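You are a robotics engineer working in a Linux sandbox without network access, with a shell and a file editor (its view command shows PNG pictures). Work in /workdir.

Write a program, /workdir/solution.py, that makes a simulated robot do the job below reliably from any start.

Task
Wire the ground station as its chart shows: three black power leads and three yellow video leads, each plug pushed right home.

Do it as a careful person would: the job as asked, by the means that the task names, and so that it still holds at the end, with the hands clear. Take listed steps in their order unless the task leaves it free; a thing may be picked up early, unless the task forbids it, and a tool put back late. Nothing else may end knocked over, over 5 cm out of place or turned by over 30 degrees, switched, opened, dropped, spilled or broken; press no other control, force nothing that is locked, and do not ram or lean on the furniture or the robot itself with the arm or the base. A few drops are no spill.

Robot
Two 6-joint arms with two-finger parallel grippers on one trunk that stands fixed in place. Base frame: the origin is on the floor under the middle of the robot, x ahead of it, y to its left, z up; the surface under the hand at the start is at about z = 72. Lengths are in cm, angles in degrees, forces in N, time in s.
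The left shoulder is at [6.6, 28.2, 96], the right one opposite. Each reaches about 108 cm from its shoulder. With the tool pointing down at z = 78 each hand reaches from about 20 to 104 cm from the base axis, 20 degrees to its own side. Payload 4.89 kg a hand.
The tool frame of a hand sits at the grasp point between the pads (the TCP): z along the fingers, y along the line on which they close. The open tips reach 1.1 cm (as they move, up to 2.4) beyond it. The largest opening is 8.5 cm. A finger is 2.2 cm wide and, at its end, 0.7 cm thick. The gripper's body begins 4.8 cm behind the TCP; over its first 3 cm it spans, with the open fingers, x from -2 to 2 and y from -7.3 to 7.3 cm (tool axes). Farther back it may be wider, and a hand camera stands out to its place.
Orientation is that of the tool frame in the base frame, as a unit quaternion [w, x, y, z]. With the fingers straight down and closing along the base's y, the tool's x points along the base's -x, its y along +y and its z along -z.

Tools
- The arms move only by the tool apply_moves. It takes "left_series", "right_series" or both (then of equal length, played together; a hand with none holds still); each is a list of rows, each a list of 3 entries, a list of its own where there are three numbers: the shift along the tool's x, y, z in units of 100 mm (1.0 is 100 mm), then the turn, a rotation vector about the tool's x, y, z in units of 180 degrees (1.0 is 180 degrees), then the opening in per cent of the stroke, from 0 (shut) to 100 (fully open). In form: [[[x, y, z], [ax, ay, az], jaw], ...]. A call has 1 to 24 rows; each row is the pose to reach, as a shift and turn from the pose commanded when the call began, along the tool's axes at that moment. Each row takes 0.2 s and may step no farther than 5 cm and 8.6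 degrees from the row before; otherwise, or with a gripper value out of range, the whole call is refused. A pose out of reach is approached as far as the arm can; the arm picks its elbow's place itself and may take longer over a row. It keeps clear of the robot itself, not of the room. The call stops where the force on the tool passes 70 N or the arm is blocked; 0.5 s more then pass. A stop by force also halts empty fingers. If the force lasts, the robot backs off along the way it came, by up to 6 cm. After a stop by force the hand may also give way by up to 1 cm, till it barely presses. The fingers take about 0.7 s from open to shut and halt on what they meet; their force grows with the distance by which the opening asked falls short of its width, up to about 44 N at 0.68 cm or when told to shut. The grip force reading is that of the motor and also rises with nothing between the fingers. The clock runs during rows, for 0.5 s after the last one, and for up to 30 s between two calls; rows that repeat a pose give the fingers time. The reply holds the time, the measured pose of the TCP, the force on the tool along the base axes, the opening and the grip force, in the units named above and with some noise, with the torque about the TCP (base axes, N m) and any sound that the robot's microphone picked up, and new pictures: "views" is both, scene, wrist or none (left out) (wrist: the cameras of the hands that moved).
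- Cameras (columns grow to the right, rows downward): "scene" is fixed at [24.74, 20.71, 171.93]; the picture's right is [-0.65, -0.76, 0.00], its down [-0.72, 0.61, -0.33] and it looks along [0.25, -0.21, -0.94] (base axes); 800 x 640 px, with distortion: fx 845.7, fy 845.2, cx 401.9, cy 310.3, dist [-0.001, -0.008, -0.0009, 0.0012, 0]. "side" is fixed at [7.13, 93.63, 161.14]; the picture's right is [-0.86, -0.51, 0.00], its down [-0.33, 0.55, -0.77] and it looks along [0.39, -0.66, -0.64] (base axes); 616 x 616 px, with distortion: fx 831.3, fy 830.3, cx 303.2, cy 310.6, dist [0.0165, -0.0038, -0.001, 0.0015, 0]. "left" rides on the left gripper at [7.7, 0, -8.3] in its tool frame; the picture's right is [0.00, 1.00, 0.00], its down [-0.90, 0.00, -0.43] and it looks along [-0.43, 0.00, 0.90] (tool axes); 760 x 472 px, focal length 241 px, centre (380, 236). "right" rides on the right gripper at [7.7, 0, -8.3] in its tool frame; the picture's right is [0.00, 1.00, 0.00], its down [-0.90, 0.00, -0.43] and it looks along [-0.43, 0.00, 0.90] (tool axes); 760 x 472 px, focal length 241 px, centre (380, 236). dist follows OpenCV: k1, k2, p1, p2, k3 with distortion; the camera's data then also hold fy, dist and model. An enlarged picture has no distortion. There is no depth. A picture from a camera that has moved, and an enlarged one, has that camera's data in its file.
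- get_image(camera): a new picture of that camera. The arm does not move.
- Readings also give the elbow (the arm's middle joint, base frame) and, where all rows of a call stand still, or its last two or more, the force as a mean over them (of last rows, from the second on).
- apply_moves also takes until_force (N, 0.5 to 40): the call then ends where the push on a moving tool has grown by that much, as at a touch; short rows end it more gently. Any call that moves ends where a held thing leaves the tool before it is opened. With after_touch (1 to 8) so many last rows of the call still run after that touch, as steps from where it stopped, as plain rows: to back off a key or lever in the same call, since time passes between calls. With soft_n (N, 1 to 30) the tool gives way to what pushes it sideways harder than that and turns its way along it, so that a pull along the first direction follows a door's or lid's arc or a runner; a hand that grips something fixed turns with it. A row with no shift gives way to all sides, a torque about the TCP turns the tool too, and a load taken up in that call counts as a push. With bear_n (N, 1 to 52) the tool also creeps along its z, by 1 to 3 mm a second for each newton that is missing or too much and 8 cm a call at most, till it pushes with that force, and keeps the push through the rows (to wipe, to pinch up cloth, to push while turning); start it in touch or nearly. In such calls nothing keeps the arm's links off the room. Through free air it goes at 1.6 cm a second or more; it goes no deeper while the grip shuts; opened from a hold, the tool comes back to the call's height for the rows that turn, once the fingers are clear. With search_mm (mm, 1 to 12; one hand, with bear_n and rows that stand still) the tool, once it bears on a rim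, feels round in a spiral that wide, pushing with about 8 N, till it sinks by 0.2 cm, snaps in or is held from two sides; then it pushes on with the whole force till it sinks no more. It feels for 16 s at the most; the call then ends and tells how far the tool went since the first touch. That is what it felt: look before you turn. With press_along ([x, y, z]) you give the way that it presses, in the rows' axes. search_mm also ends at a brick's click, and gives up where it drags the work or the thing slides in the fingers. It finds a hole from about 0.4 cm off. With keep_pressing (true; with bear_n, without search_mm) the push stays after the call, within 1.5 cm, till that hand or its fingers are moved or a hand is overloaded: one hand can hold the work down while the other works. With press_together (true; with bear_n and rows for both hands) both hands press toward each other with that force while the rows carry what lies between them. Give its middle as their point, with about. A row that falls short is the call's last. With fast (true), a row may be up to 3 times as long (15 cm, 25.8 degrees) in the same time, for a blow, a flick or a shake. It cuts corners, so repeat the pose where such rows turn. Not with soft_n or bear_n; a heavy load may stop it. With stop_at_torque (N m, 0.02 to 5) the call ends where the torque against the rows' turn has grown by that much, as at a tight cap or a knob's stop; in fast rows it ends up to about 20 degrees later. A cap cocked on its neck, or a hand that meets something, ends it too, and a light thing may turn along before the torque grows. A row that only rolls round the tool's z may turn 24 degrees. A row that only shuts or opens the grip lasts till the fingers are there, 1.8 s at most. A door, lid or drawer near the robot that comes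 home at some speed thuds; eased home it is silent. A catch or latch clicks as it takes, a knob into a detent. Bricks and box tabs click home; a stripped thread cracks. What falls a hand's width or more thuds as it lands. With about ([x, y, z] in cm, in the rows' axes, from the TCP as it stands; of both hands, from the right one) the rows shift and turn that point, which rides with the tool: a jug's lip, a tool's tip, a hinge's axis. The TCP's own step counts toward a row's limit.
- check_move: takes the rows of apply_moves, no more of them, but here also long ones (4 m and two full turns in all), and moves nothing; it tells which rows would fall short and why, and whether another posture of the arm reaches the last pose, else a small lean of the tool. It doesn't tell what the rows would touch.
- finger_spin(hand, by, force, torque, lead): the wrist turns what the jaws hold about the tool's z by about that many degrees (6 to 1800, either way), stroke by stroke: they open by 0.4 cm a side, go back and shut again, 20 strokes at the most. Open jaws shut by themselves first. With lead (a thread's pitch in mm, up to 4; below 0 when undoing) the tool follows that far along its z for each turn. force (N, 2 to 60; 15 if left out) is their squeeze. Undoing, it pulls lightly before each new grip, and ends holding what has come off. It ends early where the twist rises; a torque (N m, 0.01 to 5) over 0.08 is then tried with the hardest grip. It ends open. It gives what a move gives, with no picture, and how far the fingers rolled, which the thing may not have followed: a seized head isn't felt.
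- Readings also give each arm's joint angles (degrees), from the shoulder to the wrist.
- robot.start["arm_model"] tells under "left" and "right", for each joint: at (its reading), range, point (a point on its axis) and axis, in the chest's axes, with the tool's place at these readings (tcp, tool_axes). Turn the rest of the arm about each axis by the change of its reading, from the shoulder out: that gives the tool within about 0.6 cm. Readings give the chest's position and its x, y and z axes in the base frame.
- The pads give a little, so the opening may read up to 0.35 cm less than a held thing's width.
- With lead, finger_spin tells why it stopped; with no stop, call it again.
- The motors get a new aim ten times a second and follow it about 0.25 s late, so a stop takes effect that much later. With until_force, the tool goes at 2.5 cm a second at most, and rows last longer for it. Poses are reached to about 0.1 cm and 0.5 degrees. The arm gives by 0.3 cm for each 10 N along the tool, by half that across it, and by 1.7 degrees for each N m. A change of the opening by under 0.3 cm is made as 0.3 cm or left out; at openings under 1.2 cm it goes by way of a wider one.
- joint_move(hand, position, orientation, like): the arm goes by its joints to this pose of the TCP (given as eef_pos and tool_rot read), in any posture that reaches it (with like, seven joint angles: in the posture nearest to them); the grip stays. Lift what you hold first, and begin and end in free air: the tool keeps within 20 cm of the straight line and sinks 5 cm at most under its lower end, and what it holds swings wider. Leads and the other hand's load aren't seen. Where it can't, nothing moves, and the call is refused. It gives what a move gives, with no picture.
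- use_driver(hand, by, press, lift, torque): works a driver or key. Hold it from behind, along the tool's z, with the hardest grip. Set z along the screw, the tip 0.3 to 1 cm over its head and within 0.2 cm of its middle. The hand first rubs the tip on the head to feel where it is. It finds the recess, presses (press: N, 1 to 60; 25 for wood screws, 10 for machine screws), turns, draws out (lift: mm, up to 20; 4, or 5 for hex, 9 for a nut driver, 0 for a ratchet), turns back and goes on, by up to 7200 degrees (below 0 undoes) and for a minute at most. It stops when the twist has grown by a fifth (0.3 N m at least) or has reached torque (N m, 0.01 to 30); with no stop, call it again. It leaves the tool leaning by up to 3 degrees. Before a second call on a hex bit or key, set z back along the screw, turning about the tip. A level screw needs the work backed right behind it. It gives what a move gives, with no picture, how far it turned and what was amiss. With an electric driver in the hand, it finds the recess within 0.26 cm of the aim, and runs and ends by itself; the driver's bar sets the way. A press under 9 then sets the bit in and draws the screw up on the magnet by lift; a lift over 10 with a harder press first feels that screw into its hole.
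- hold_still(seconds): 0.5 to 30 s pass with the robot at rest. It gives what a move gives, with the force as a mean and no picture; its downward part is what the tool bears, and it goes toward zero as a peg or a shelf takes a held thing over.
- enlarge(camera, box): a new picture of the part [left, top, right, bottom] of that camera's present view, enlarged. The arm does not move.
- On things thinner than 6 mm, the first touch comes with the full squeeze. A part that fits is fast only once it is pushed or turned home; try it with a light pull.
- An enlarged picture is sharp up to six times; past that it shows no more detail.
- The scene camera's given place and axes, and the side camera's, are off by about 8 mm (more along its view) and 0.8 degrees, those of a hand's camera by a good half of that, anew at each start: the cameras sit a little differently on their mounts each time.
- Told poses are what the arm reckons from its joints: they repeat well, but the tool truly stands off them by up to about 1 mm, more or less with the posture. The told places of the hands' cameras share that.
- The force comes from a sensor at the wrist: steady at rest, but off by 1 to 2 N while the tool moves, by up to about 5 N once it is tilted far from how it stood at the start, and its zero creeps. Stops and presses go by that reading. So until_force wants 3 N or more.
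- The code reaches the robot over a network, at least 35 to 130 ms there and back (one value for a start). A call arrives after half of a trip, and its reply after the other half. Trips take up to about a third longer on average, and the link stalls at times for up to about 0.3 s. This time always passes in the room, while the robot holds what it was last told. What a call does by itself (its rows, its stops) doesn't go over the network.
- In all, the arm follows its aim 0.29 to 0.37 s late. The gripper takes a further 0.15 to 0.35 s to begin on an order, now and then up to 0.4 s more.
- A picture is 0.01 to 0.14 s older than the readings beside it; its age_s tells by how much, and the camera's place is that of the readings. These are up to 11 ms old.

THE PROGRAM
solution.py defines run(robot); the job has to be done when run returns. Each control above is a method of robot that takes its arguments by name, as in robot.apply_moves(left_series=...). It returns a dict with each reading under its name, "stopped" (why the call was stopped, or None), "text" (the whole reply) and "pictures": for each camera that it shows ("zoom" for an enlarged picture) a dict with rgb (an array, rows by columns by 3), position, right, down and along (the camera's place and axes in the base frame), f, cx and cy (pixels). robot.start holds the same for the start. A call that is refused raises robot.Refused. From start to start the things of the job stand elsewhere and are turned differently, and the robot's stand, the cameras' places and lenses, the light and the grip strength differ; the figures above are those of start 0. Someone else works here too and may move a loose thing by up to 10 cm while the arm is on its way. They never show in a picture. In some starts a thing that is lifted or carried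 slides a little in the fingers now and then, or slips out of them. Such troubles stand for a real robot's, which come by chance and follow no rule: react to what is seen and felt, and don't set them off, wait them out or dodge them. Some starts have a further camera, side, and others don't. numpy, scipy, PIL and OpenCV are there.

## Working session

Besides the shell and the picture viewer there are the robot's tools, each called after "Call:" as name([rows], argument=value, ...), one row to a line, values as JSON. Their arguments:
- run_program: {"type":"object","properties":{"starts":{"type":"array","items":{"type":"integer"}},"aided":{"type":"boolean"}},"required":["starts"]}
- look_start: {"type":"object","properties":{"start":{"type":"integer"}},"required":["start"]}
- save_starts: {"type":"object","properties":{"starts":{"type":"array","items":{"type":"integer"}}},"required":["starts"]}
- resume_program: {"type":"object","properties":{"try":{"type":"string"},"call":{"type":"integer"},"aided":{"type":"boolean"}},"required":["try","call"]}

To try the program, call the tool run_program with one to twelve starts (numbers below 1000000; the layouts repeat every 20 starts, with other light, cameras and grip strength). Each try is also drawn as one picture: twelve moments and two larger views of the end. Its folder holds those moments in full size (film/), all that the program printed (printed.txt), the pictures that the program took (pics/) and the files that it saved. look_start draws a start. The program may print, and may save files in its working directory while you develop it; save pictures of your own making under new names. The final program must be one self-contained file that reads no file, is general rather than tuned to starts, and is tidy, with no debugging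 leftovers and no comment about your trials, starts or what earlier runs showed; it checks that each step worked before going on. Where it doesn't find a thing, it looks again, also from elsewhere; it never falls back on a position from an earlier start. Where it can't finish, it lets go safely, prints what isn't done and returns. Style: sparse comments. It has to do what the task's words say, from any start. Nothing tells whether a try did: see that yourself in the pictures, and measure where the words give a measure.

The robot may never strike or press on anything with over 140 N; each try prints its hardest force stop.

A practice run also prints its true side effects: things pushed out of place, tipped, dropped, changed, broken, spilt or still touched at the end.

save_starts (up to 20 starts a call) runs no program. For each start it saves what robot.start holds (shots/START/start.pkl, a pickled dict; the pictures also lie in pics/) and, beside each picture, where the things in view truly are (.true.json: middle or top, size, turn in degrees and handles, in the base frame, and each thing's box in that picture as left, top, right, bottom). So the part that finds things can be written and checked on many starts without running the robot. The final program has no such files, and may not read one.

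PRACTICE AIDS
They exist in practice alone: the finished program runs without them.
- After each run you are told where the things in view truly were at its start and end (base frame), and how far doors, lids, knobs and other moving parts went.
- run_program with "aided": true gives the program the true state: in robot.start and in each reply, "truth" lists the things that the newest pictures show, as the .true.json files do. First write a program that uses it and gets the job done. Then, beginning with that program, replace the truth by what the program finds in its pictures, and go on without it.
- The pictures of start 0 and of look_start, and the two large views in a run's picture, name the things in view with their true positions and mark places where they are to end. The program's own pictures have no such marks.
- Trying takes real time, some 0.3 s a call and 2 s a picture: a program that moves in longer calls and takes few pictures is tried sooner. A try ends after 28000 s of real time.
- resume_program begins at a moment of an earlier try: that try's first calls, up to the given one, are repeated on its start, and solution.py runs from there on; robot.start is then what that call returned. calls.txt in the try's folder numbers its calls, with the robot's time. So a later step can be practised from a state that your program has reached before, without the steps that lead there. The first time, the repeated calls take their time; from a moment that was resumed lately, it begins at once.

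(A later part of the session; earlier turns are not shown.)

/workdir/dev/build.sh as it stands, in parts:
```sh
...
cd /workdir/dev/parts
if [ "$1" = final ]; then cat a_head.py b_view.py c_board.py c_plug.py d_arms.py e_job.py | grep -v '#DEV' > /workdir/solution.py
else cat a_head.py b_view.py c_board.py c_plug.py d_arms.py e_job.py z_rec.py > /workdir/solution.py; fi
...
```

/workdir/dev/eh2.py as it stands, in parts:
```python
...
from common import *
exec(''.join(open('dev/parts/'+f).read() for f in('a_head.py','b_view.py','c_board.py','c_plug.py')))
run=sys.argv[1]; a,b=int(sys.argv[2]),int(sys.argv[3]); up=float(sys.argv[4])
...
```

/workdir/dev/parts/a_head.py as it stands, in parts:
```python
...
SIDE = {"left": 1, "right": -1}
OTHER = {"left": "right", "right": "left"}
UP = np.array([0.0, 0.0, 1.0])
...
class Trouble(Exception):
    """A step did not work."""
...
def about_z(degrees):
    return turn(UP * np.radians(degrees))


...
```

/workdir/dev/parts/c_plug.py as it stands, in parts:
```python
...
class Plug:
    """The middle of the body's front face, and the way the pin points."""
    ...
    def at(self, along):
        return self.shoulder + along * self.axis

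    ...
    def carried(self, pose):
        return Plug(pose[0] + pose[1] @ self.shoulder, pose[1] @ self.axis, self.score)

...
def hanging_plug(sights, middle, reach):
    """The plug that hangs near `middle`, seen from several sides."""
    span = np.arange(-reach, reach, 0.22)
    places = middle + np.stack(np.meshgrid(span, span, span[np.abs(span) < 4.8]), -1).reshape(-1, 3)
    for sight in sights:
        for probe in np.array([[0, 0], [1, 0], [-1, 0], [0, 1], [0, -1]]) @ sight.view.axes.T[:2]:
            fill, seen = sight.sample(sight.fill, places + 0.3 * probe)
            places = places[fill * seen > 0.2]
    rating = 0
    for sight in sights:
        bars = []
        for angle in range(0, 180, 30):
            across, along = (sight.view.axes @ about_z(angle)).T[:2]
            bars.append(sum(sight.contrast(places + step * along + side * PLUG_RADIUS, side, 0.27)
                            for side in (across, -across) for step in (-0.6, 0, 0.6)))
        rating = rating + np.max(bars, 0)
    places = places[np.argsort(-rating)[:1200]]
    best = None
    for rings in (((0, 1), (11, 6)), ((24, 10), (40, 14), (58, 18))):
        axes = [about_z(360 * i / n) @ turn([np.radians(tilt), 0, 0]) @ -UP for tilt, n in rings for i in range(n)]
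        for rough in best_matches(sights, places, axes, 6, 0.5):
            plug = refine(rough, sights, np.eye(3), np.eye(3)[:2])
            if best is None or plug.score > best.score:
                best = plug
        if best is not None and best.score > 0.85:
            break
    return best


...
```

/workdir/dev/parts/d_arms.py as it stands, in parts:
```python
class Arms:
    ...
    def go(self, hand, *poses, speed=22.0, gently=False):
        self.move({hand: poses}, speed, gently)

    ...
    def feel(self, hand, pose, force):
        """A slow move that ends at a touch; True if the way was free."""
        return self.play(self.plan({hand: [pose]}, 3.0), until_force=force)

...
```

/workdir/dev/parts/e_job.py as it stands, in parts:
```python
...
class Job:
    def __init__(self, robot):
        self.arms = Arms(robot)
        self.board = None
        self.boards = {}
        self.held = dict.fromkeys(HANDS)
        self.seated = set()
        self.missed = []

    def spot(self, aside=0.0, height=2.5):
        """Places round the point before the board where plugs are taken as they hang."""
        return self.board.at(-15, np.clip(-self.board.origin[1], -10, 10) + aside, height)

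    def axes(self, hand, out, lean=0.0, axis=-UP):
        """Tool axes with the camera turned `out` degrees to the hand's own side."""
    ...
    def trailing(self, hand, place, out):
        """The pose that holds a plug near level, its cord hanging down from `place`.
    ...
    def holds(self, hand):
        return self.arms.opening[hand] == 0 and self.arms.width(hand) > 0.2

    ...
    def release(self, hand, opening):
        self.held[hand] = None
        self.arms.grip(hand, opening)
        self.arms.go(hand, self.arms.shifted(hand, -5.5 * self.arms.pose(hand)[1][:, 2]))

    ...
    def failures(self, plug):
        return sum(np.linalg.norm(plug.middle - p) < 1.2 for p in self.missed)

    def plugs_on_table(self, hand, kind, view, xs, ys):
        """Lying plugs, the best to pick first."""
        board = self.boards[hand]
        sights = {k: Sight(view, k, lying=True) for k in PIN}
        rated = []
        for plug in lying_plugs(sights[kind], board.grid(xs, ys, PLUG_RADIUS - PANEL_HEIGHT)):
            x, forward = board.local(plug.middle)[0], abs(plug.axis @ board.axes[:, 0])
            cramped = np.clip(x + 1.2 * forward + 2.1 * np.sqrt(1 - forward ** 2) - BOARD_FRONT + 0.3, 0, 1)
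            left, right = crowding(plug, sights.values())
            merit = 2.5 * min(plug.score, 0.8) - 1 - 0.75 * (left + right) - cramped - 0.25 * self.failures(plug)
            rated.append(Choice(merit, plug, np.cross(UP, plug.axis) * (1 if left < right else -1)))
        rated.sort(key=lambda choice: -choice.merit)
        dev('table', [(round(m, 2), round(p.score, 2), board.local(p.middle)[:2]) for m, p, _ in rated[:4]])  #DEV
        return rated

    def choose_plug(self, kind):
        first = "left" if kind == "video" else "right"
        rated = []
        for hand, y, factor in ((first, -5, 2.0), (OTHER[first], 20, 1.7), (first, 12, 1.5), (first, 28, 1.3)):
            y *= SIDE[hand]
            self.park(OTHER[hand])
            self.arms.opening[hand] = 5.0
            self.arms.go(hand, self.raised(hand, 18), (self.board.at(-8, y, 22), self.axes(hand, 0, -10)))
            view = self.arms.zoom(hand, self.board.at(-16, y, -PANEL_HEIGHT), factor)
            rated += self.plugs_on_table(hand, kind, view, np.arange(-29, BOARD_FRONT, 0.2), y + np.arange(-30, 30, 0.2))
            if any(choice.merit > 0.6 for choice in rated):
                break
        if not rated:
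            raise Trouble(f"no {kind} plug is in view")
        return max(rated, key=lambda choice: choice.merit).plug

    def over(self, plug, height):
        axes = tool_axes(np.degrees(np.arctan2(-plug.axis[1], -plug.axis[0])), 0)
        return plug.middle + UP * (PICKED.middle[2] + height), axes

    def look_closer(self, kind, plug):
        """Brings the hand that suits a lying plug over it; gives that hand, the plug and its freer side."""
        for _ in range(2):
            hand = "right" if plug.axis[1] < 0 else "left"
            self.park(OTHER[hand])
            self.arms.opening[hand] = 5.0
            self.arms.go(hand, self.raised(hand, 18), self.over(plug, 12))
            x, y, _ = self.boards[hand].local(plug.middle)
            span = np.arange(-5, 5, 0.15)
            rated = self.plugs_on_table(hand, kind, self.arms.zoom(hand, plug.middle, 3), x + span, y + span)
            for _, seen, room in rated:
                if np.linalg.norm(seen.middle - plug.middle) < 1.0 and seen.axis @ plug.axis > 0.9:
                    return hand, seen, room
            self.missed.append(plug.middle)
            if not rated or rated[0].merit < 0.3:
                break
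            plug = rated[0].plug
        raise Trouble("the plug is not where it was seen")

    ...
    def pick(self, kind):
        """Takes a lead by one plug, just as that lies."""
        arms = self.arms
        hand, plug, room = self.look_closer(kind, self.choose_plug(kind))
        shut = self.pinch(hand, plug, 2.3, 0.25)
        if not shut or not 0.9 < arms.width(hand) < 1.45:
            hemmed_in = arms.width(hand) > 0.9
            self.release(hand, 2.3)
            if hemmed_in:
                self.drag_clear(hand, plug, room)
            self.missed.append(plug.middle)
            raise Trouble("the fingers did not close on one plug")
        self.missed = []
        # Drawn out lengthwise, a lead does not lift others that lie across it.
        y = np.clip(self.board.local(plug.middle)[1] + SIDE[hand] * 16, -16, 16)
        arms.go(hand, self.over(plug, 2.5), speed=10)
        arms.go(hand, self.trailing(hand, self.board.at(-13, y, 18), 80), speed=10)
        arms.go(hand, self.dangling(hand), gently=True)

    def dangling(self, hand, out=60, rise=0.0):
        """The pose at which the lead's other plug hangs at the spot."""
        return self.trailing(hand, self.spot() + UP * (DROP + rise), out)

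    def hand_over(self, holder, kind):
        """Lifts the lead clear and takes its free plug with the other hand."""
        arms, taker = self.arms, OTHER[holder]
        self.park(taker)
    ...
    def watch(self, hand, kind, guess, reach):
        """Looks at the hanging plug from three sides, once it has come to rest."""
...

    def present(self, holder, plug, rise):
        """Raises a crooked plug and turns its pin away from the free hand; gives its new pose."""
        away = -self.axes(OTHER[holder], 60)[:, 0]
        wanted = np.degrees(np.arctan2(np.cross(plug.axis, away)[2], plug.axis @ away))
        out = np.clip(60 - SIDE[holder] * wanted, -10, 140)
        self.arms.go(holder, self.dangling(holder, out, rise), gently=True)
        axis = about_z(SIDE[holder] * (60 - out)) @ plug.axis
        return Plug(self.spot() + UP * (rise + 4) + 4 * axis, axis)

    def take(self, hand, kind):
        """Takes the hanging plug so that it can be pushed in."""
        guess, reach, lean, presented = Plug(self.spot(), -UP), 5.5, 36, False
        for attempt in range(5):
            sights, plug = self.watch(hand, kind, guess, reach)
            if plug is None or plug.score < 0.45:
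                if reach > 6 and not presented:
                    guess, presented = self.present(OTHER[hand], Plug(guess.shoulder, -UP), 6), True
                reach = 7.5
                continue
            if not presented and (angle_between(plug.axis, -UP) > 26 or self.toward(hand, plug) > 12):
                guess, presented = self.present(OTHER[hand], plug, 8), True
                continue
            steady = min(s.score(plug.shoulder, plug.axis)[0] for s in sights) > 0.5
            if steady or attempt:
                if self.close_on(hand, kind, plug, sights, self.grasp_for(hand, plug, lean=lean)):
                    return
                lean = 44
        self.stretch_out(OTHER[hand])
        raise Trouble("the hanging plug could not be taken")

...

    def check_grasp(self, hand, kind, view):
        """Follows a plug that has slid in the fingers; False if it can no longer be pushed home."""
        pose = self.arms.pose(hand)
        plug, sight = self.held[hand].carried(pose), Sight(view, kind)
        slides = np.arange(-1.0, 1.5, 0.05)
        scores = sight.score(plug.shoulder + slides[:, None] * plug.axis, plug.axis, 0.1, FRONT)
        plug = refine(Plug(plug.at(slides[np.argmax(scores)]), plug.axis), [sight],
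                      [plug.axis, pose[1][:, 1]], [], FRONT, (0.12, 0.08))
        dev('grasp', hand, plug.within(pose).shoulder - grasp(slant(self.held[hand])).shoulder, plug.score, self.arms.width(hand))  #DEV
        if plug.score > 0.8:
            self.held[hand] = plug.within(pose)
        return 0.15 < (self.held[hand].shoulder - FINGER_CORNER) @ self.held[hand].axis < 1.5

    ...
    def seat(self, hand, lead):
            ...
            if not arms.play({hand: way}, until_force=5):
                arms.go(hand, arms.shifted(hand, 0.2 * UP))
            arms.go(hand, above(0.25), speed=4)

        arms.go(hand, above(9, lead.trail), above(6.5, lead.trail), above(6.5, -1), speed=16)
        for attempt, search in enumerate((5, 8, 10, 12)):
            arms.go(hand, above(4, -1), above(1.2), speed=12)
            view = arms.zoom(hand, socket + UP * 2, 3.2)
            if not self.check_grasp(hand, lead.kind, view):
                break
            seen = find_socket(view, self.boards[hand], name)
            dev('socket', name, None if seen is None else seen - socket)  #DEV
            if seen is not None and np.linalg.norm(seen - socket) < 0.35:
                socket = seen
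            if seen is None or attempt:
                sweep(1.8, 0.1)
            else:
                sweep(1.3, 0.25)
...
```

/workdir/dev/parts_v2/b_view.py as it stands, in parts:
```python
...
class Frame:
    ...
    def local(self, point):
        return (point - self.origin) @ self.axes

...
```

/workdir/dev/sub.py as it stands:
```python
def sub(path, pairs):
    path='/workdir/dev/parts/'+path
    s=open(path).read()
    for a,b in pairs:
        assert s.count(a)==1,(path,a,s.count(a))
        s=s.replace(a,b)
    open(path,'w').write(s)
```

```bash
cd /workdir/dev && cp -r parts parts_v3 && python - <<'E'
from sub import sub
sub('e_job.py',[
('''            merit = 2.5 * min(plug.score, 0.8) - 1 - 0.75 * (left + right) - cramped - 0.25 * self.failures(plug)
''','''            merit = 2.5 * min(plug.score, 0.8) - 1 - 0.75 * (left + right) - cramped - 0.25 * self.failures(plug)
            if kind == "power" and x > -12 and plug.score > 0.6:
                # The loops of the front row will hang over this place later.
                merit += 0.55
'''),
('''        return max(rated, key=lambda choice: choice.merit).plug
''','''        return max(rated, key=lambda choice: choice.merit)
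'''),
('''    def look_closer(self, kind, plug):
        """Brings the hand that suits a lying plug over it; gives that hand, the plug and its freer side."""
        for _ in range(2):
            hand = "right" if plug.axis[1] < 0 else "left"
''','''    def look_closer(self, kind, choice):
        """Brings the hand that suits a lying plug over it; gives that hand and the plug as seen from there."""
        for second_look in (False, True):
            plug = choice.plug
            hand = "right" if plug.axis[1] < 0 else "left"
'''),
('''            for _, seen, room in rated:
                if np.linalg.norm(seen.middle - plug.middle) < 1.0 and seen.axis @ plug.axis > 0.9:
                    return hand, seen, room
            self.missed.append(plug.middle)
            if not rated or rated[0].merit < 0.3:
                break
            plug = rated[0].plug
''','''            for seen in rated:
                if np.linalg.norm(seen.plug.middle - plug.middle) < 1.0 and seen.plug.axis @ plug.axis > 0.9:
                    return hand, seen
            self.missed.append(plug.middle)
            if not rated:
                break
            if second_look and len(self.missed) > 2:
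                # Where the pictures keep disagreeing, the fingers have to tell.
                return hand, choice
            choice = rated[0]
'''),
('''        hand, plug, room = self.look_closer(kind, self.choose_plug(kind))
''','''        hand, (_, plug, room) = self.look_closer(kind, self.choose_plug(kind))
'''),
('''        self.missed = []
        # Drawn out lengthwise, a lead does not lift others that lie across it.
        y = np.clip(self.board.local(plug.middle)[1] + SIDE[hand] * 16, -16, 16)
        arms.go(hand, self.over(plug, 2.5), speed=10)
        arms.go(hand, self.trailing(hand, self.board.at(-13, y, 18), 80), speed=10)
        arms.go(hand, self.dangling(hand), gently=True)
''','''        # Drawn out lengthwise, a lead does not lift others that lie across it.
        y = np.clip(self.board.local(plug.middle)[1] + SIDE[hand] * 16, -16, 16)
        arms.go(hand, self.over(plug, 2.5), speed=10)
        if not arms.feel(hand, self.trailing(hand, self.board.at(-13, y, 18), 80), 5 + self.failures(plug)):
            if self.holds(hand):
                arms.go(hand, self.over(plug, 2.5), self.over(plug, 0.8), speed=10)
            self.release(hand, 3.0)
            self.rise(hand, 18)
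            self.missed.append(plug.middle)
            raise Trouble("the lead was held back")
        self.missed = []
        arms.go(hand, self.dangling(hand), gently=True)
'''),
('''    def present(self, holder, plug, rise):
''','''    def present(self, holder, plug):
'''),
('''        self.arms.go(holder, self.dangling(holder, out, rise), gently=True)
        axis = about_z(SIDE[holder] * (60 - out)) @ plug.axis
        return Plug(self.spot() + UP * (rise + 4) + 4 * axis, axis)
''','''        offset = plug.shoulder - self.spot()
        rise = np.clip(9 - offset[2], 0, 8)
        self.arms.go(holder, self.dangling(holder, out, rise), gently=True)
        return Plug(offset, plug.axis).carried((self.spot() + rise * UP, about_z(SIDE[holder] * (60 - out))))
'''),
('''        for attempt in range(5):
            sights, plug = self.watch(hand, kind, guess, reach)
            if plug is None or plug.score < 0.45:
                if reach > 6 and not presented:
                    guess, presented = self.present(OTHER[hand], Plug(guess.shoulder, -UP), 6), True
                reach = 7.5
                continue
''','''        for attempt in range(6):
            sights, plug = self.watch(hand, kind, guess, reach)
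            if plug is None or plug.score < 0.45:
                if plug is not None:
                    guess = Plug(guess.shoulder + (plug.middle - guess.middle) * [0.5, 0.5, 0.9], guess.axis)
                if reach > 6 and not presented:
                    guess, presented = self.present(OTHER[hand], guess), True
                reach = 7.5
                continue
'''),
('''self.present(OTHER[hand], plug, 8), True''','''self.present(OTHER[hand], plug), True'''),
('''    def check_grasp(self, hand, kind, view):''','''    def check_grasp(self, hand, kind, view, least_score=0.8):'''),
('''        if plug.score > 0.8:
''','''        if plug.score > least_score:
'''),
('''            if not self.check_grasp(hand, lead.kind, view):
''','''            if not self.check_grasp(hand, lead.kind, view, 0.5 if attempt else 0.8):
'''),
])
sub('c_plug.py',[('''np.meshgrid(span, span, span[np.abs(span) < 4.8])''','''np.meshgrid(span, span, np.arange(-3.6, 6.2, 0.22))''')])
E
./build.sh; grep -n "def stretch_out" -B2 -A8 parts/e_job.py | head -5; cd ..; python dev/eh2.py 023_start37 650 690 0; grep -h 'LEAD power' runs/023_start37/log.txt runs/023_start31/log.txt
```

```text
1238 /workdir/solution.py
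455-                    self.park(hand)
456-
457:    def stretch_out(self, hand):
458-        """Lays a hanging lead along the table, its plugs apart."""
459-        self.park(OTHER[hand])
656 [-15.1  -9.7   3.7] [-13.2 -12.7   9. ] [ 0.02 -0.01 -0.15] [ 0.38  0.2  -0.9 ] [np.float64(0.44), np.float64(0.42), np.float64(0.63)]
663 [-15.1  -9.7   3.7] [-13.2 -12.7   9. ] [ 0.02 -0.03 -0.16] [ 0.35  0.14 -0.93] [np.float64(0.43), np.float64(0.45), np.float64(0.56)]
671 [-15.1  -9.7   9.7] [-13.6 -12.4  14.7] [-0.24  0.51 -0.01] [ 0.33  0.18 -0.93] [np.float64(0.34), np.float64(0.49), np.float64(0.42)]
678 [-15.1  -9.7   9.7] [-13.6 -12.4  14.7] [-0.15  0.25 -0.06] [ 0.23  0.29 -0.93] [np.float64(0.32), np.float64(0.48), np.float64(0.49)]
685 [-15.1  -9.7   9.7] [-13.6 -12.4  14.7] [-0.17  1.15 -0.12] [ 0.17  0.71 -0.68] [np.float64(0.47), np.float64(0.56), np.float64(0.38)]
 267 t=  586 r=1349 LEAD power blue 5 V hub 5 V
 350 t=  768 r=1861 LEAD power red 9 V hub 9 V
 428 t=  937 r=2376 LEAD power hub 12 V monitor 12 V
 625 t= 1477 r=3558 LEAD power blue 5 V hub 5 V
 283 t=  622 r=1434 LEAD power blue 5 V hub 5 V
 360 t=  794 r=1985 LEAD power red 9 V hub 9 V
 438 t=  968 r=2556 LEAD power hub 12 V monitor 12 V
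 592 t= 1456 r=3220 LEAD power hub 12 V monitor 12 V
 746 t= 1950 r=3891 LEAD power hub 12 V monitor 12 V
```

```bash
cd /workdir; ls; ls dev dev/parts; wc -l dev/parts/*; cat dev/build.sh; cat dev/parts/a_head.py dev/parts/b_view.py
```

```text
__pycache__
dev
pics
runs
shots
solution.py
start0
dev:
build.sh
c_plug_old.py
charts.py
common.py
e1.py
eg.py
eg2.py
eh.py
eh2.py
ev.py
fin.py
fo.py
ih.pkl
ih.py
lg.sh
lib0.py
ly.py
m0.png
m1.png
m2.png
m3.png
m4.png
mo.py
mont.py
mont2.py
mont3.py
odd.sh
parts
parts_v1
parts_v2
parts_v3
pz.py
res.py
sh.py
sub.py
t1.py
t2.py
t3.py
t4.py
t5.py
t6.py
t7.py
t8.py
t9.py
tr.py
tri.py
x1.py
x2.py
x3.py

dev/parts:
a_head.py
b_view.py
c_board.py
c_plug.py
d_arms.py
e_job.py
z_rec.py
   94 dev/parts/a_head.py
   84 dev/parts/b_view.py
   98 dev/parts/c_board.py
  237 dev/parts/c_plug.py
  142 dev/parts/d_arms.py
  550 dev/parts/e_job.py
   33 dev/parts/z_rec.py
 1238 total
#!/bin/bash
cd /workdir/dev/parts
if [ "$1" = final ]; then cat a_head.py b_view.py c_board.py c_plug.py d_arms.py e_job.py | grep -v '#DEV' > /workdir/solution.py
else cat a_head.py b_view.py c_board.py c_plug.py d_arms.py e_job.py z_rec.py > /workdir/solution.py; fi
python -m py_compile /workdir/solution.py && wc -l /workdir/solution.py
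"""Wires the ground station with two hands.

Each lead is lifted off the table, both of its plugs are taken in the air as
they hang, and the plugs are then pushed home one after the other.
"""
from collections import Counter, namedtuple

import cv2
import numpy as np
from scipy import ndimage
from scipy.optimize import least_squares
from scipy.spatial.transform import Rotation

HANDS = ("left", "right")
SIDE = {"left": 1, "right": -1}
OTHER = {"left": "right", "right": "left"}
UP = np.array([0.0, 0.0, 1.0])

# Board frame: origin at the hub's 9 V socket, x to the back, y to the left.
SOCKETS = {
    "red VIDEO": (5.2, 21.0), "red 9 V": (0.2, 21.0),
    "blue VIDEO": (5.2, 13.0), "blue 5 V": (0.2, 13.0),
    "IN A": (6.3, 4.8), "IN B": (6.3, 0.0), "OUT": (6.3, -4.8),
    "hub 5 V": (0.0, 4.8), "hub 9 V": (0.0, 0.0), "hub 12 V": (0.0, -4.8),
    "monitor VIDEO": (0.4, -13.5), "monitor 12 V": (0.4, -19.5),
}
# The chart, back row first. Each hand seats the plug on its side; `trail` is where the slack goes.
Lead = namedtuple("Lead", "kind left right first trail")
WIRING = (
    Lead("video", "blue VIDEO", "IN A", "right", 4.5),
    Lead("video", "red VIDEO", "IN B", "right", 4.5),
    Lead("video", "OUT", "monitor VIDEO", "left", -2.0),
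    Lead("power", "blue 5 V", "hub 5 V", "right", -2.0),
    Lead("power", "red 9 V", "hub 9 V", "right", -2.0),
    Lead("power", "hub 12 V", "monitor 12 V", "left", -2.0),
)
BOXES = {"red": (-3.2, 8.4, 18.0, 24.0), "blue": (-3.2, 8.4, 10.0, 16.0),
         "yellow": (3.2, 8.5, -7.2, 7.2)}
TABLE_Z = 72.0
PANEL_HEIGHT = 3.4
BOARD_FRONT = -4.5

PLUG_RADIUS, BODY, RELIEF = 0.6, 2.6, 1.1
PIN = {"video": 1.3, "power": 0.9}

FINGER_CORNER = np.array([1.1, 0.0, 2.4])
STROKE = 8.5
PUSH = 36
ROWS = 24
CAMERA_PLACE = np.array([7.75, 0.0, -8.3])
CAMERA_AXES = np.array([[0.0, 1.0, 0.0], [-0.902, 0.0, -0.431], [-0.431, 0.0, 0.902]]).T
CAMERA_SIZE = np.array([760.0, 472.0])
CAMERA_FOCAL = 241.3
PIXEL_OFFSET = 0.5


class Trouble(Exception):
    """A step did not work."""


class OutOfReach(Trouble):
    """An arm did not get to its goal."""


def unit(v):
    v = np.asarray(v, float)
    return v / np.linalg.norm(v, axis=-1, keepdims=True)


def turn(vector):
    return Rotation.from_rotvec(vector).as_matrix()


def about_z(degrees):
    return turn(UP * np.radians(degrees))


def angle_between(a, b):
    return np.degrees(np.arccos(np.clip(unit(a) @ unit(b), -1, 1)))


def tool_axes(yaw, lean, axis=-UP):
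    """The tool leans off `axis` to its camera's side, which at yaw 0 faces the robot."""
    out = about_z(yaw) @ [-1.0, 0.0, 0.0]
    out = unit(out - axis * (axis @ out))
    c, s = np.cos(np.radians(lean)), np.sin(np.radians(lean))
    x, z = axis * s + out * c, axis * c - out * s
    return np.stack([x, np.cross(z, x), z], 1)


def yaw_of(axes):
    return np.degrees(np.arctan2(-axes[0, 1], axes[1, 1]))


class View:
    """A picture and the camera that took it."""

    def __init__(self, picture, mount=None):
        self.rgb = np.asarray(picture["rgb"])
        self.told_place = np.array(picture["position"], float)
        self.told_axes = np.stack([picture[k] for k in ("right", "down", "along")], 1).astype(float)
        self.focal = np.array([picture["f"], picture.get("fy", picture["f"])])
        self.centre = np.array([picture["cx"], picture["cy"]])
        self.dist = picture.get("dist")
        self.set_mount(np.zeros(6) if mount is None else mount)

    def set_mount(self, mount):
        self.place = self.told_place + self.told_axes @ mount[:3]
        self.axes = self.told_axes @ turn(mount[3:])

    def project(self, points):
        q = (np.asarray(points) - self.place) @ self.axes
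        xy = q[..., :2] / np.maximum(q[..., 2:], 1e-3)
        if self.dist is not None:
            k1, k2, p1, p2, k3 = self.dist
            x, y = xy[..., 0], xy[..., 1]
            r2 = np.minimum(x * x + y * y, 1.5)
            k = 1 + r2 * (k1 + r2 * (k2 + r2 * k3))
            xy = np.stack([x * k + 2 * p1 * x * y + p2 * (r2 + 2 * x * x),
                           y * k + p1 * (r2 + 2 * y * y) + 2 * p2 * x * y], -1)
        return xy * self.focal + self.centre - PIXEL_OFFSET

    def ray(self, pixel):
        return unit(self.axes @ np.append((pixel + PIXEL_OFFSET - self.centre) / self.focal, 1.0))

    def inside(self, pixels, margin=0):
        h, w = self.rgb.shape[:2]
        u, v = pixels[..., 0], pixels[..., 1]
        return (u >= margin) & (u <= w - 1 - margin) & (v >= margin) & (v <= h - 1 - margin)

    def warp(self, points):
        """Colours at a 2-d grid of points in space, and which of them are in the picture."""
        uv = np.clip(self.project(points), -10, 1e4).astype(np.float32)
        image = cv2.remap(self.rgb, uv[..., 0], uv[..., 1], cv2.INTER_LINEAR, borderMode=cv2.BORDER_REPLICATE)
        return image.astype(np.float32), self.inside(uv)


class Frame:
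    """A level frame: a place and a yaw."""

    def __init__(self, origin, yaw):
        self.origin, self.yaw = np.array(origin, float), float(yaw)
        self.axes = about_z(yaw)

    def at(self, x, y, z=0.0):
        return self.origin + np.stack(np.broadcast_arrays(x, y, z), -1) @ self.axes.T

    def local(self, point):
        return (point - self.origin) @ self.axes

    def grid(self, xs, ys, z=0.0):
        return self.at(xs[:, None], ys[None, :], z)


def blur(image, sigma):
    return cv2.GaussianBlur(image, (0, 0), sigma)


def peak(score):
    """Place of a map's maximum, to a fraction of a cell."""
    i, j = np.unravel_index(np.argmax(score), score.shape)
    place = np.array([i, j], float)
    for k, line, n in ((0, score[:, j], i), (1, score[i], j)):
        if 0 < n < len(line) - 1:
            a, b, c = line[n - 1:n + 2]
            place[k] += 0.5 * (a - c) / min(a - 2 * b + c, -1e-12)
    return place


def hues(image):
    r, g, b = np.moveaxis(image, -1, 0)
    top = image.max(-1) + 15.0
    return {"red": np.clip((r - np.maximum(g, b)) / top * 4 - 0.8, 0, 1),
            "blue": np.clip((b - np.maximum(r, g)) / top * 6 - 0.6, 0, 1),
            "yellow": np.clip((np.minimum(r, g * 1.15) - b) / top * 5 - 1.5, 0, 1)
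            * np.clip((g / (r + 5) - 0.58) * 10, 0, 1)}
```

```bash
cd /workdir; cat dev/parts/c_board.py dev/parts/c_plug.py
```

```text
def guess_board(views):
    """Rough frame of the board, from the colours of its boxes."""
    cell = 0.5
    xs, ys = np.arange(15, 115, cell), np.arange(-70, 70, cell)
    points = Frame([0, 0, TABLE_Z + PANEL_HEIGHT], 0).grid(xs, ys)
    maps = dict.fromkeys(BOXES, 0)
    for view in views:
        image, seen = view.warp(points)
        for colour, amount in hues(image).items():
            maps[colour] = maps[colour] + amount * seen / len(views)
    span = np.arange(-30, 30.1, cell)
    best = (-np.inf, None)
    for yaw in range(-45, 46, 3):
        local = Frame([0, 0, 0], -yaw).grid(span, span)
        score = 0
        for colour, (x0, x1, y0, y1) in BOXES.items():
            outside = np.maximum(np.maximum(x0 - local[..., 0], local[..., 0] - x1),
                                 np.maximum(y0 - local[..., 1], local[..., 1] - y1))
            box, rim = outside < 0, (outside > 1) & (outside < 4)
            kernel = (box / box.sum() - rim / rim.sum()).astype(np.float32)
            match = cv2.filter2D(maps[colour].astype(np.float32), -1, kernel, borderType=cv2.BORDER_CONSTANT)
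            score = score + np.sqrt(np.maximum(match, 0)) / len(BOXES)
        if score.max() > best[0]:
            i, j = peak(score)
            best = (score.max(), Frame([xs[0] + i * cell, ys[0] + j * cell, TABLE_Z + PANEL_HEIGHT], yaw))
    return best


def ring_map(view, frame, x, y, reach, cell):
    """How much of the pattern round each place near (x, y) is a ring of a socket's size."""
    pad = int(np.ceil(1.15 / cell))
    n = int(np.ceil(reach / cell))
    span = np.arange(-n - pad, n + pad + 1) * cell
    image, seen = view.warp(frame.grid(x + span, y + span))
    image = blur(np.log(image + 25), 0.06 / cell)
    gx, gy = (g / cell for g in np.gradient(image, axis=(0, 1)))
    energy = (gx * gx + gy * gy).mean(-1)
    dx, dy = np.mgrid[-pad:pad + 1, -pad:pad + 1] * cell
    radius = np.maximum(np.hypot(dx, dy), cell)
    round_part = total = 0
    for r in np.arange(0.62, 0.96, 0.08):
        ring = np.exp(-0.5 * ((radius - r) / 0.05) ** 2)
        ring /= ring.sum()
        outward = cv2.filter2D(gx, -1, ring * dx / radius) + cv2.filter2D(gy, -1, ring * dy / radius)
        round_part = round_part + (outward ** 2).mean(-1)
        total = total + cv2.filter2D(energy, -1, ring) + 0.01
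    whole = ndimage.minimum_filter(seen, 2 * pad - 1)
    return (round_part / total * whole)[pad:-pad, pad:-pad]


def find_socket(view, frame, name, reach=0.5):
    """Centre of a socket near its place in the frame, or None."""
    cell = 0.04
    x, y = SOCKETS[name]
    score = ring_map(view, frame, x, y, reach, cell)
    offset = (peak(score) - len(score) // 2) * cell
    if score.max() < 0.4 or np.abs(offset).max() > reach - cell:
        return None
    return frame.at(x + offset[0], y + offset[1])


def settle_board(view, frame, reach=2.5, swing=4):
    """Shifts and turns the frame to where the rings of all sockets agree."""
    cell = 0.1
    places = np.array(list(SOCKETS.values()))
    maps = [ndimage.maximum_filter(ring_map(view, frame, x, y, reach + 2, cell) ** 2, 3) for x, y in places]
    n, middle = int(reach / cell), len(maps[0]) // 2
    best = (-np.inf, None)
    for yaw in np.arange(-swing, swing + 0.1, 0.5):
        shifts = np.rint((places @ about_z(yaw)[:2, :2].T - places) / cell).astype(int) + middle
        score = blur(sum(m[i - n:i + n + 1, j - n:j + n + 1] for m, (i, j) in zip(maps, shifts)), 1)
        if score.max() > best[0]:
            best = (score.max(), Frame(frame.at(*(peak(score) - n) * cell), frame.yaw + yaw))
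    return best[1]


def sight_sockets(view, frame, reach=0.5):
    found = {name: find_socket(view, frame, name, reach) for name in SOCKETS}
    return {name: view.project(p) for name, p in found.items() if p is not None}


def calibrate(views, sightings, frame):
    """Fits the board's frame and the hand camera's true mount to the sighted sockets."""
    def errors(v):
        board = Frame(v[:3], v[3])
        out = []
        for view, seen in zip(views, sightings):
            view.set_mount(v[4:])
            for name, pixel in seen.items():
                out.append((view.project(board.at(*SOCKETS[name])) - pixel) * 241 / view.focal[0])
        return np.concatenate(out + [v[4:7] * 0.8, v[7:] * 50])

    start = np.concatenate([frame.origin, [frame.yaw], np.zeros(6)])
    fit = least_squares(errors, start, loss="soft_l1", f_scale=0.5, x_scale="jac")
    misfit = np.median(np.abs(errors(fit.x)[:-6]))
    return Frame(fit.x[:3], fit.x[3]), fit.x[4:], misfit




def outline_table():
    """A plug's outline: distance along it, radius, angle round it, end, and part."""
    rows = []
    for side, phi in enumerate((0.0, np.pi)):
        rows += [(s, PLUG_RADIUS, phi, 0, side) for s in np.linspace(-0.15, 0.25 - BODY, 7)]
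        rows += [(-BODY - s, 0.4 - 0.12 * s, phi, 0, 2 + side) for s in (0.6, 0.8, 1.0)]
    for sign in (1, -1):
        rows += [(0.0, PLUG_RADIUS, np.arccos(sign * w), 1, 4) for w in (0.52, 0.64, 0.76)]
        rows += [(0.04 - BODY, 0.58, np.arccos(sign * 0.84), -1, 5)]
    return np.array(rows).T


ALONG, RADIUS, ROUND, END, PART = outline_table()
PART_MEAN = np.stack([(PART == k) / np.sum(PART == k) for k in range(6)], 1)
# Weights of the two flanks, the two sides of the neck, the front rim, the rear rim and the pin.
WHOLE = np.array([0.17, 0.17, 0.11, 0.11, 0.22, 0.08, 0.14])
FRONT = np.array([0.1, 0.1, 0.0, 0.0, 0.8, 0.0, 0.0])
CORE = np.array([-0.45, -0.9, -1.3, -1.7, -2.2, -3.1])


def outline(shoulder, axis, eye):
    """Outline points and outward normals of plugs (n by 3) as seen from `eye`."""
    shoulder, axis = shoulder[:, None], axis[:, None]
    centre = shoulder + ALONG[:, None] * axis
    sight = unit(eye - centre)
    facing = np.sum(axis * sight, -1, keepdims=True)
    across = unit(np.cross(axis, sight))
    near, ahead = unit(sight - facing * axis), unit(axis - facing * sight)
    cos, sin = np.cos(ROUND)[:, None], (np.sin(ROUND) * END)[:, None]
    points = centre + RADIUS[:, None] * (cos * across - sin * np.sign(facing) * near)
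    normals = cos * across * np.where(END[:, None] == 0, 1, np.abs(facing) + 0.05) + sin * ahead
    ray = unit(points - eye)
    return points, unit(normals - ray * np.sum(normals * ray, -1, keepdims=True))


class Sight:
    """A view made ready for finding one kind of lead."""

    def __init__(self, view, kind, lying=False):
        self.view, self.glint = view, None
        image = blur(view.rgb.astype(np.float32), 0.6 + view.focal[0] / 1500)
        red, green, blue = np.moveaxis(image, -1, 0)
        top = image.max(-1)
        if kind == "video":
            yellow = np.minimum(red, 1.2 * green) - blue
            glare = np.clip((green - 236) / 15, 0, 1) * np.clip((np.minimum(red, green) - blue - 12) / 20, 0, 1)
            self.level = np.maximum(yellow, 140 * glare)
            self.tone = self.level / (top + 12) / 0.25
            self.fill = np.clip((self.tone - 0.6) * 1.6, 0, 1)
            self.strong = 2.0
        else:
            self.level = -top
            self.tone = -np.log(top + 8) / 0.5
            self.fill = np.clip((0.72 - top / np.percentile(top, 90)) * 5, 0, 1)
            self.strong = -np.log(0.25 * np.percentile(top, 90) + 8) / 0.5
            if lying:
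                # The shine on its pin tells a black plug from its shadow.
                shine = cv2.morphologyEx(view.rgb.max(-1), cv2.MORPH_TOPHAT, disc(view.focal[0] / 115))
                self.glint = cv2.dilate(blur(shine / 40.0, 0.7), disc(view.focal[0] / 140))

    def sample(self, layer, points):
        uv = self.view.project(points)
        values = ndimage.map_coordinates(layer, [uv[..., 1], uv[..., 0]], order=1, mode="nearest")
        return values, self.view.inside(uv)

    def contrast(self, points, normals, gap, core=-np.inf):
        """The step in tone across edges whose inner side is about as strong as `core`."""
        inner, seen = self.sample(self.tone, points - gap * normals)
        outer = self.sample(self.tone, points + gap * normals)[0]
        return np.tanh(inner - outer) * seen * np.clip(1.6 + 1.4 * (inner - core), 0, 1)

    def score(self, shoulder, axis, gap=0.13, weight=WHOLE):
        """How well plugs at these poses match the picture, 1 at best."""
        shoulder, axis = np.broadcast_arrays(np.atleast_2d(shoulder), np.atleast_2d(axis))
        line = shoulder[:, None] + CORE[:, None] * axis[:, None]
        fill, seen = self.sample(self.fill, line)
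        core = np.median(self.sample(self.tone, line)[0], -1, keepdims=True)
        parts = self.contrast(*outline(shoulder, axis, self.view.place), gap, np.minimum(core, self.strong)) @ PART_MEAN
        places = shoulder[:, None] + np.array([[0.45], [0.7]]) * axis[:, None]
        pin = np.tanh(core - self.sample(self.tone, places)[0])
        if self.glint is not None:
            pin = pin * np.tanh(self.sample(self.glint, places)[0]) ** 2
        parts = np.hstack([parts, pin.max(-1, keepdims=True)])
        return np.exp(np.log(0.1 + 0.9 * np.maximum(parts, 0)) @ weight) * (fill * seen).mean(-1)

    def edges(self, plug, reach):
        """The outline, the distance from each point to the picture's edge, and its trust."""
        points, normals = (a[0] for a in outline(plug.shoulder[None], plug.axis[None], self.view.place))
        steps = np.linspace(-1, 1, 41) * (reach + 0.04)
        line = points[:, None] + steps[:, None] * normals[:, None]
        drop, ratio = (-ndimage.gaussian_filter1d(self.sample(layer, line)[0], 1.5, order=1, mode="nearest")
                       for layer in (self.level, self.tone))
        best = np.argmax(ratio * np.exp(-0.5 * (steps / reach) ** 2), 1)
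        near = np.maximum(drop, 0) ** 4 * (np.abs(np.arange(41) - best[:, None]) <= 5) + 1e-12
        shift = near @ steps / near.sum(1)
        trust = np.maximum(self.contrast(points + shift[:, None] * normals, normals, 0.09), 0)
        return points, normals, shift, trust


class Plug:
    """The middle of the body's front face, and the way the pin points."""

    def __init__(self, shoulder, axis, score=0.0):
        self.shoulder, self.axis, self.score = np.array(shoulder, float), unit(axis), score
        self.middle = self.at(-BODY / 2)

    def at(self, along):
        return self.shoulder + along * self.axis

    def overlaps(self, other):
        along = np.linspace(-0.3, -BODY, 5)[:, None]
        return np.linalg.norm(self.at(along)[:, None] - other.at(along), axis=-1).min() < 0.75

    def carried(self, pose):
        return Plug(pose[0] + pose[1] @ self.shoulder, pose[1] @ self.axis, self.score)

    def within(self, pose):
        return Plug(pose[1].T @ (self.shoulder - pose[0]), pose[1].T @ self.axis, self.score)


def refine(plug, sights, shifts, swings, weight=WHOLE, reaches=(0.25, 0.18, 0.12, 0.08)):
    """Fits the outline to the pictures' edges, moving the plug only in the given ways."""
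    shifts, swings = (np.reshape(v, (-1, 3)) for v in (shifts, swings))
    for reach in reaches:
        rows, gaps, trusts = [], [], []
        for sight in sights:
            points, normals, shift, trust = sight.edges(plug, reach)
            lever = (points - plug.shoulder) @ plug.axis
            rows.append(np.hstack([normals @ shifts.T, normals @ swings.T * lever[:, None]]))
            gaps.append(shift)
            trusts.append(trust * (PART_MEAN @ weight[:-1] > 0))
        rows, gaps, trusts = np.vstack(rows), np.hstack(gaps), np.hstack(trusts)
        step = np.zeros(rows.shape[1])
        for spread in (1.0, 0.5, 0.25, 0.15):
            w = trusts / (1 + ((rows @ step - gaps) / (spread * reach)) ** 2)
            step = np.linalg.solve((rows.T * w) @ rows + 0.05 * np.eye(len(step)), (rows.T * w) @ gaps)
        plug = Plug(plug.shoulder + step[:len(shifts)] @ shifts, plug.axis + step[len(shifts):] @ swings)
    plug.score = float(np.mean([s.score(plug.shoulder, plug.axis, weight=weight)[0] for s in sights]))
    return plug


def best_matches(sights, middles, axes, count, apart):
    """The best separate plugs, out of all these body middles and directions."""
    scores = np.array([np.mean([s.score(middles + axis * BODY / 2, axis, 0.19) for s in sights], 0) for axis in axes])
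    best, found = scores.max(0), []
    while len(found) < count and best.size and best.max() > 0.3:
        i = np.argmax(best)
        axis = axes[np.argmax(scores[:, i])]
        found.append(Plug(middles[i] + axis * BODY / 2, axis))
        best[np.linalg.norm(middles - middles[i], axis=1) < apart] = 0
    return found


def hanging_plug(sights, middle, reach):
    """The plug that hangs near `middle`, seen from several sides."""
    span = np.arange(-reach, reach, 0.22)
    places = middle + np.stack(np.meshgrid(span, span, np.arange(-3.6, 6.2, 0.22)), -1).reshape(-1, 3)
    for sight in sights:
        for probe in np.array([[0, 0], [1, 0], [-1, 0], [0, 1], [0, -1]]) @ sight.view.axes.T[:2]:
            fill, seen = sight.sample(sight.fill, places + 0.3 * probe)
            places = places[fill * seen > 0.2]
    rating = 0
    for sight in sights:
        bars = []
        for angle in range(0, 180, 30):
            across, along = (sight.view.axes @ about_z(angle)).T[:2]
            bars.append(sum(sight.contrast(places + step * along + side * PLUG_RADIUS, side, 0.27)
                            for side in (across, -across) for step in (-0.6, 0, 0.6)))
        rating = rating + np.max(bars, 0)
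    places = places[np.argsort(-rating)[:1200]]
    best = None
    for rings in (((0, 1), (11, 6)), ((24, 10), (40, 14), (58, 18))):
        axes = [about_z(360 * i / n) @ turn([np.radians(tilt), 0, 0]) @ -UP for tilt, n in rings for i in range(n)]
        for rough in best_matches(sights, places, axes, 6, 0.5):
            plug = refine(rough, sights, np.eye(3), np.eye(3)[:2])
            if best is None or plug.score > best.score:
                best = plug
        if best is not None and best.score > 0.85:
            break
    return best


def lying_plugs(sight, places):
    """Plugs that lie level, within a regular grid of places."""
    cell = np.linalg.norm(places[1, 0] - places[0, 0])
    fill, seen = sight.sample(sight.fill, places)
    tone = sight.sample(sight.tone, places)[0].astype(np.float32)
    thick = cv2.erode(tone, disc(0.33 / cell))
    wide = cv2.morphologyEx(tone, cv2.MORPH_OPEN, disc(1.6 / cell))
    ray = (places - sight.view.place) @ sight.view.axes
    clear_of_fingers = ray[..., 1] < 0.06 * ray[..., 2]
    rating = (thick - wide) * (seen & clear_of_fingers & (fill > 0.2))
    order = np.argsort(-rating, axis=None)[:1500]
    places = places.reshape(-1, 3)[order[rating.ravel()[order] > 0.3]]
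    axes = [about_z(a)[:, 0] for a in range(0, 360, 12)]
    found = [refine(p, [sight], np.eye(3)[:2], np.cross(UP, p.axis), reaches=(0.18, 0.12, 0.1))
             for p in best_matches([sight], places, axes, 20, 0.65)]
    plugs = []
    for plug in sorted(found, key=lambda p: -p.score):
        if plug.score > 0.45 and not any(plug.overlaps(p) for p in plugs):
            plugs.append(plug)
    return plugs


def crowding(plug, sights):
    """How much of the room that the fingers need is taken, to the left and right of a lying plug."""
    cell = 0.1
    along, across = np.mgrid[-30:31, -40:41] * cell
    places = plug.middle - 0.3 * UP + along[..., None] * plug.axis + across[..., None] * np.cross(UP, plug.axis)
    taken = 0
    for sight in sights:
        tone = sight.sample(sight.tone, places)[0].astype(np.float32)
        thin = cv2.morphologyEx(tone, cv2.MORPH_TOPHAT, disc(1.3 / cell))
        taken = np.maximum(taken, np.clip((thin - 1.2) * 1.5, 0, 1))
    return np.array([taken[(np.abs(along) < 1.3) & (np.abs(across - side) < 0.65)].mean() for side in (1.55, -1.55)])


def standing_gap(view, socket, kind):
    """How far a plug stands short of home, by the lit rim of its body; None if there is no plug."""
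    if Sight(view, kind).score(socket + 0.05 * UP, -UP)[0] < 0.15:
        return None
    toward = unit((view.place - socket) * [1, 1, 0])
    rim = np.array([about_z(a) @ toward for a in range(-40, 41, 5)]) * (PLUG_RADIUS - 0.04)
    gaps = np.arange(-0.5, 0.9, 0.02)
    image, _ = view.warp(socket + (BODY + gaps)[:, None, None] * UP + rim)
    light = blur(np.log(image.mean(-1) + 12), 1.5)
    step = np.median(light[8:] - light[:-8], 1)
    return gaps[4 + np.argmax(step)]


def disc(radius):
    n = int(radius)
    return (np.hypot(*np.mgrid[-n:n + 1, -n:n + 1]) <= radius).astype(np.uint8)
```

```bash
cd /workdir; cat dev/parts/d_arms.py
```

```text
class Arms:
    """Moves the hands by poses in the base frame."""

    def __init__(self, robot):
        self.robot = robot
        self.reply = robot.start
        self.opening = {h: min(STROKE, self.width(h)) for h in HANDS}
        self.mount = {h: np.zeros(6) for h in HANDS}
        self.sounds = Counter()

    def call(self, control, **arguments):
        try:
            self.reply = getattr(self.robot, control)(**arguments)
        except self.robot.Refused as refusal:
            raise Trouble(refusal) from refusal
        self.sounds.update(s for s in ("snap", "pop") if s in str(self.reply.get("heard")))

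    def pose(self, hand):
        w, x, y, z = self.reply[hand + "_tool_rot"]
        return np.array(self.reply[hand + "_eef_pos"], float), Rotation.from_quat([x, y, z, w]).as_matrix()

    def width(self, hand):
        return self.reply[hand + "_gripper_width"]

    def row(self, hand, base, pose):
        shift = base[1].T @ (pose[0] - base[0]) / 10
        spin = Rotation.from_matrix(base[1].T @ pose[1]).as_rotvec() / np.pi
        return [shift.tolist(), spin.tolist(), float(np.clip(self.opening[hand] / STROKE * 100, 0, 100))]

    def play(self, tracks, **options):
        """Runs the hands through equally long lists of poses; False if that was stopped."""
        base = {h: self.pose(h) for h in tracks}
        length = len(next(iter(tracks.values())))
        for first in range(0, length, ROWS):
            part = {h: track[first:first + ROWS] for h, track in tracks.items()}
            series = {h + "_series": [self.row(h, base[h], pose) for pose in part[h]] for h in part}
            self.call("apply_moves", **series, **options)
            if self.reply["stopped"]:
                return False
            base = {h: part[h][-1] for h in part}
        return True

    def plan(self, goals, speed, gently=False):
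        curves = {h: Curve([self.pose(h)] + list(poses), -60 * SIDE[h]) for h, poses in goals.items()}
        for count in range(ROWS if gently else 1, 400):
            s = np.arange(count + 1) / count
            s = s - (1.0 if gently else 0.6) * np.sin(2 * np.pi * s) / (2 * np.pi)
            tracks = {h: [curve.at(t) for t in s] for h, curve in curves.items()}
            if all(small_steps(track, speed * 0.2) for track in tracks.values()):
                break
        return {h: track[1:] for h, track in tracks.items()}

    def move(self, goals, speed=22.0, gently=False):
        """Takes each hand through its list of poses, all in step; gently, so that nothing swings."""
        if not self.play(self.plan(goals, speed, gently)):
            raise Trouble(self.reply["stopped"])
        for hand, poses in goals.items():
            if np.linalg.norm(self.pose(hand)[0] - poses[-1][0]) > 1.5:
                raise OutOfReach(f"the {hand} hand fell short of its goal")

    def go(self, hand, *poses, speed=22.0, gently=False):
        self.move({hand: poses}, speed, gently)

    def unfold(self, hand, pose):
        """Goes to a pose by the joints, into a posture like the one at the start."""
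        x, y, z, w = Rotation.from_matrix(pose[1]).as_quat().tolist()
        self.call("joint_move", hand=hand, position=pose[0].tolist(), orientation=[w, x, y, z],
                  like=list(self.robot.start[hand + "_joint angles"]))

    def feel(self, hand, pose, force):
        """A slow move that ends at a touch; True if the way was free."""
        return self.play(self.plan({hand: [pose]}, 3.0), until_force=force)

    def shifted(self, hand, shift):
        place, axes = self.pose(hand)
        return place + shift, axes

    def press(self, hand, **options):
        pose = self.pose(hand)
        self.play({hand: [pose] * 6}, bear_n=PUSH, press_along=(pose[1].T @ -UP).tolist(), **options)

    def push_in(self, hand, rim, search):
        """Lets a pin find its hole, by light touches or a spiral, and pushes; True if it snapped in."""
        def entered():
            return self.pose(hand)[0][2] < rim - 0.24

        snaps, idle = self.sounds["snap"], self.reply[hand + "_force"][2]
        for _ in range(4):
            if not entered():
                self.feel(hand, self.shifted(hand, -0.8 * UP), 7)
        if not entered():
            dev('search', self.pose(hand)[0][2] - rim)  #DEV
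            self.press(hand, search_mm=search)
        if entered() and self.sounds["snap"] == snaps:
            self.press(hand)
            self.go(hand, self.shifted(hand, 0.018 * (self.reply[hand + "_force"][2] - idle) * UP))
        return self.sounds["snap"] > snaps

    def grip(self, hand, opening):
        self.opening[hand] = opening
        self.play({hand: [self.pose(hand)]})

    def wait(self, seconds):
        self.call("hold_still", seconds=seconds)

    def look(self, camera):
        return View(self.robot.get_image(camera=camera)["pictures"][camera], self.mount.get(camera))

    def zoom(self, hand, point, factor):
        """An enlarged picture of the hand's camera round a point."""
        place, axes = self.pose(hand)
        q = (axes.T @ (point - place) - CAMERA_PLACE) @ CAMERA_AXES
        half = CAMERA_SIZE / 2 / factor
        middle = np.clip(CAMERA_SIZE / 2 + CAMERA_FOCAL * q[:2] / max(q[2], 1), half, CAMERA_SIZE - half)
        box = [int(round(v)) for v in (*(middle - half), *(middle + half))]
        return View(self.robot.enlarge(camera=hand, box=box)["pictures"]["zoom"], self.mount[hand])


class Curve:
    """Poses joined by straight lines; the yaw stays within a half turn of `middle`."""

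    def __init__(self, poses, middle):
        self.places = [np.asarray(p, float) for p, _ in poses]
        self.yaws = [(yaw_of(axes) - middle + 180) % 360 - 180 + middle for _, axes in poses]
        self.tilts = [about_z(-yaw) @ axes for yaw, (_, axes) in zip(self.yaws, poses)]
        self.spins = [Rotation.from_matrix(a.T @ b).as_rotvec() for a, b in zip(self.tilts, self.tilts[1:])]

    def at(self, t):
        t = np.clip(t, 0, 1) * len(self.spins)
        i = min(int(t), len(self.spins) - 1)
        t -= i
        yaw = self.yaws[i] + t * (self.yaws[i + 1] - self.yaws[i])
        return (self.places[i] + t * (self.places[i + 1] - self.places[i]),
                about_z(yaw) @ self.tilts[i] @ turn(self.spins[i] * t))


def small_steps(track, longest):
    least_trace = 1 + 2 * np.cos(np.radians(8.2))
    return all(np.linalg.norm(b[0] - a[0]) <= longest and np.sum(a[1] * b[1]) >= least_trace
               for a, b in zip(track, track[1:]))
```

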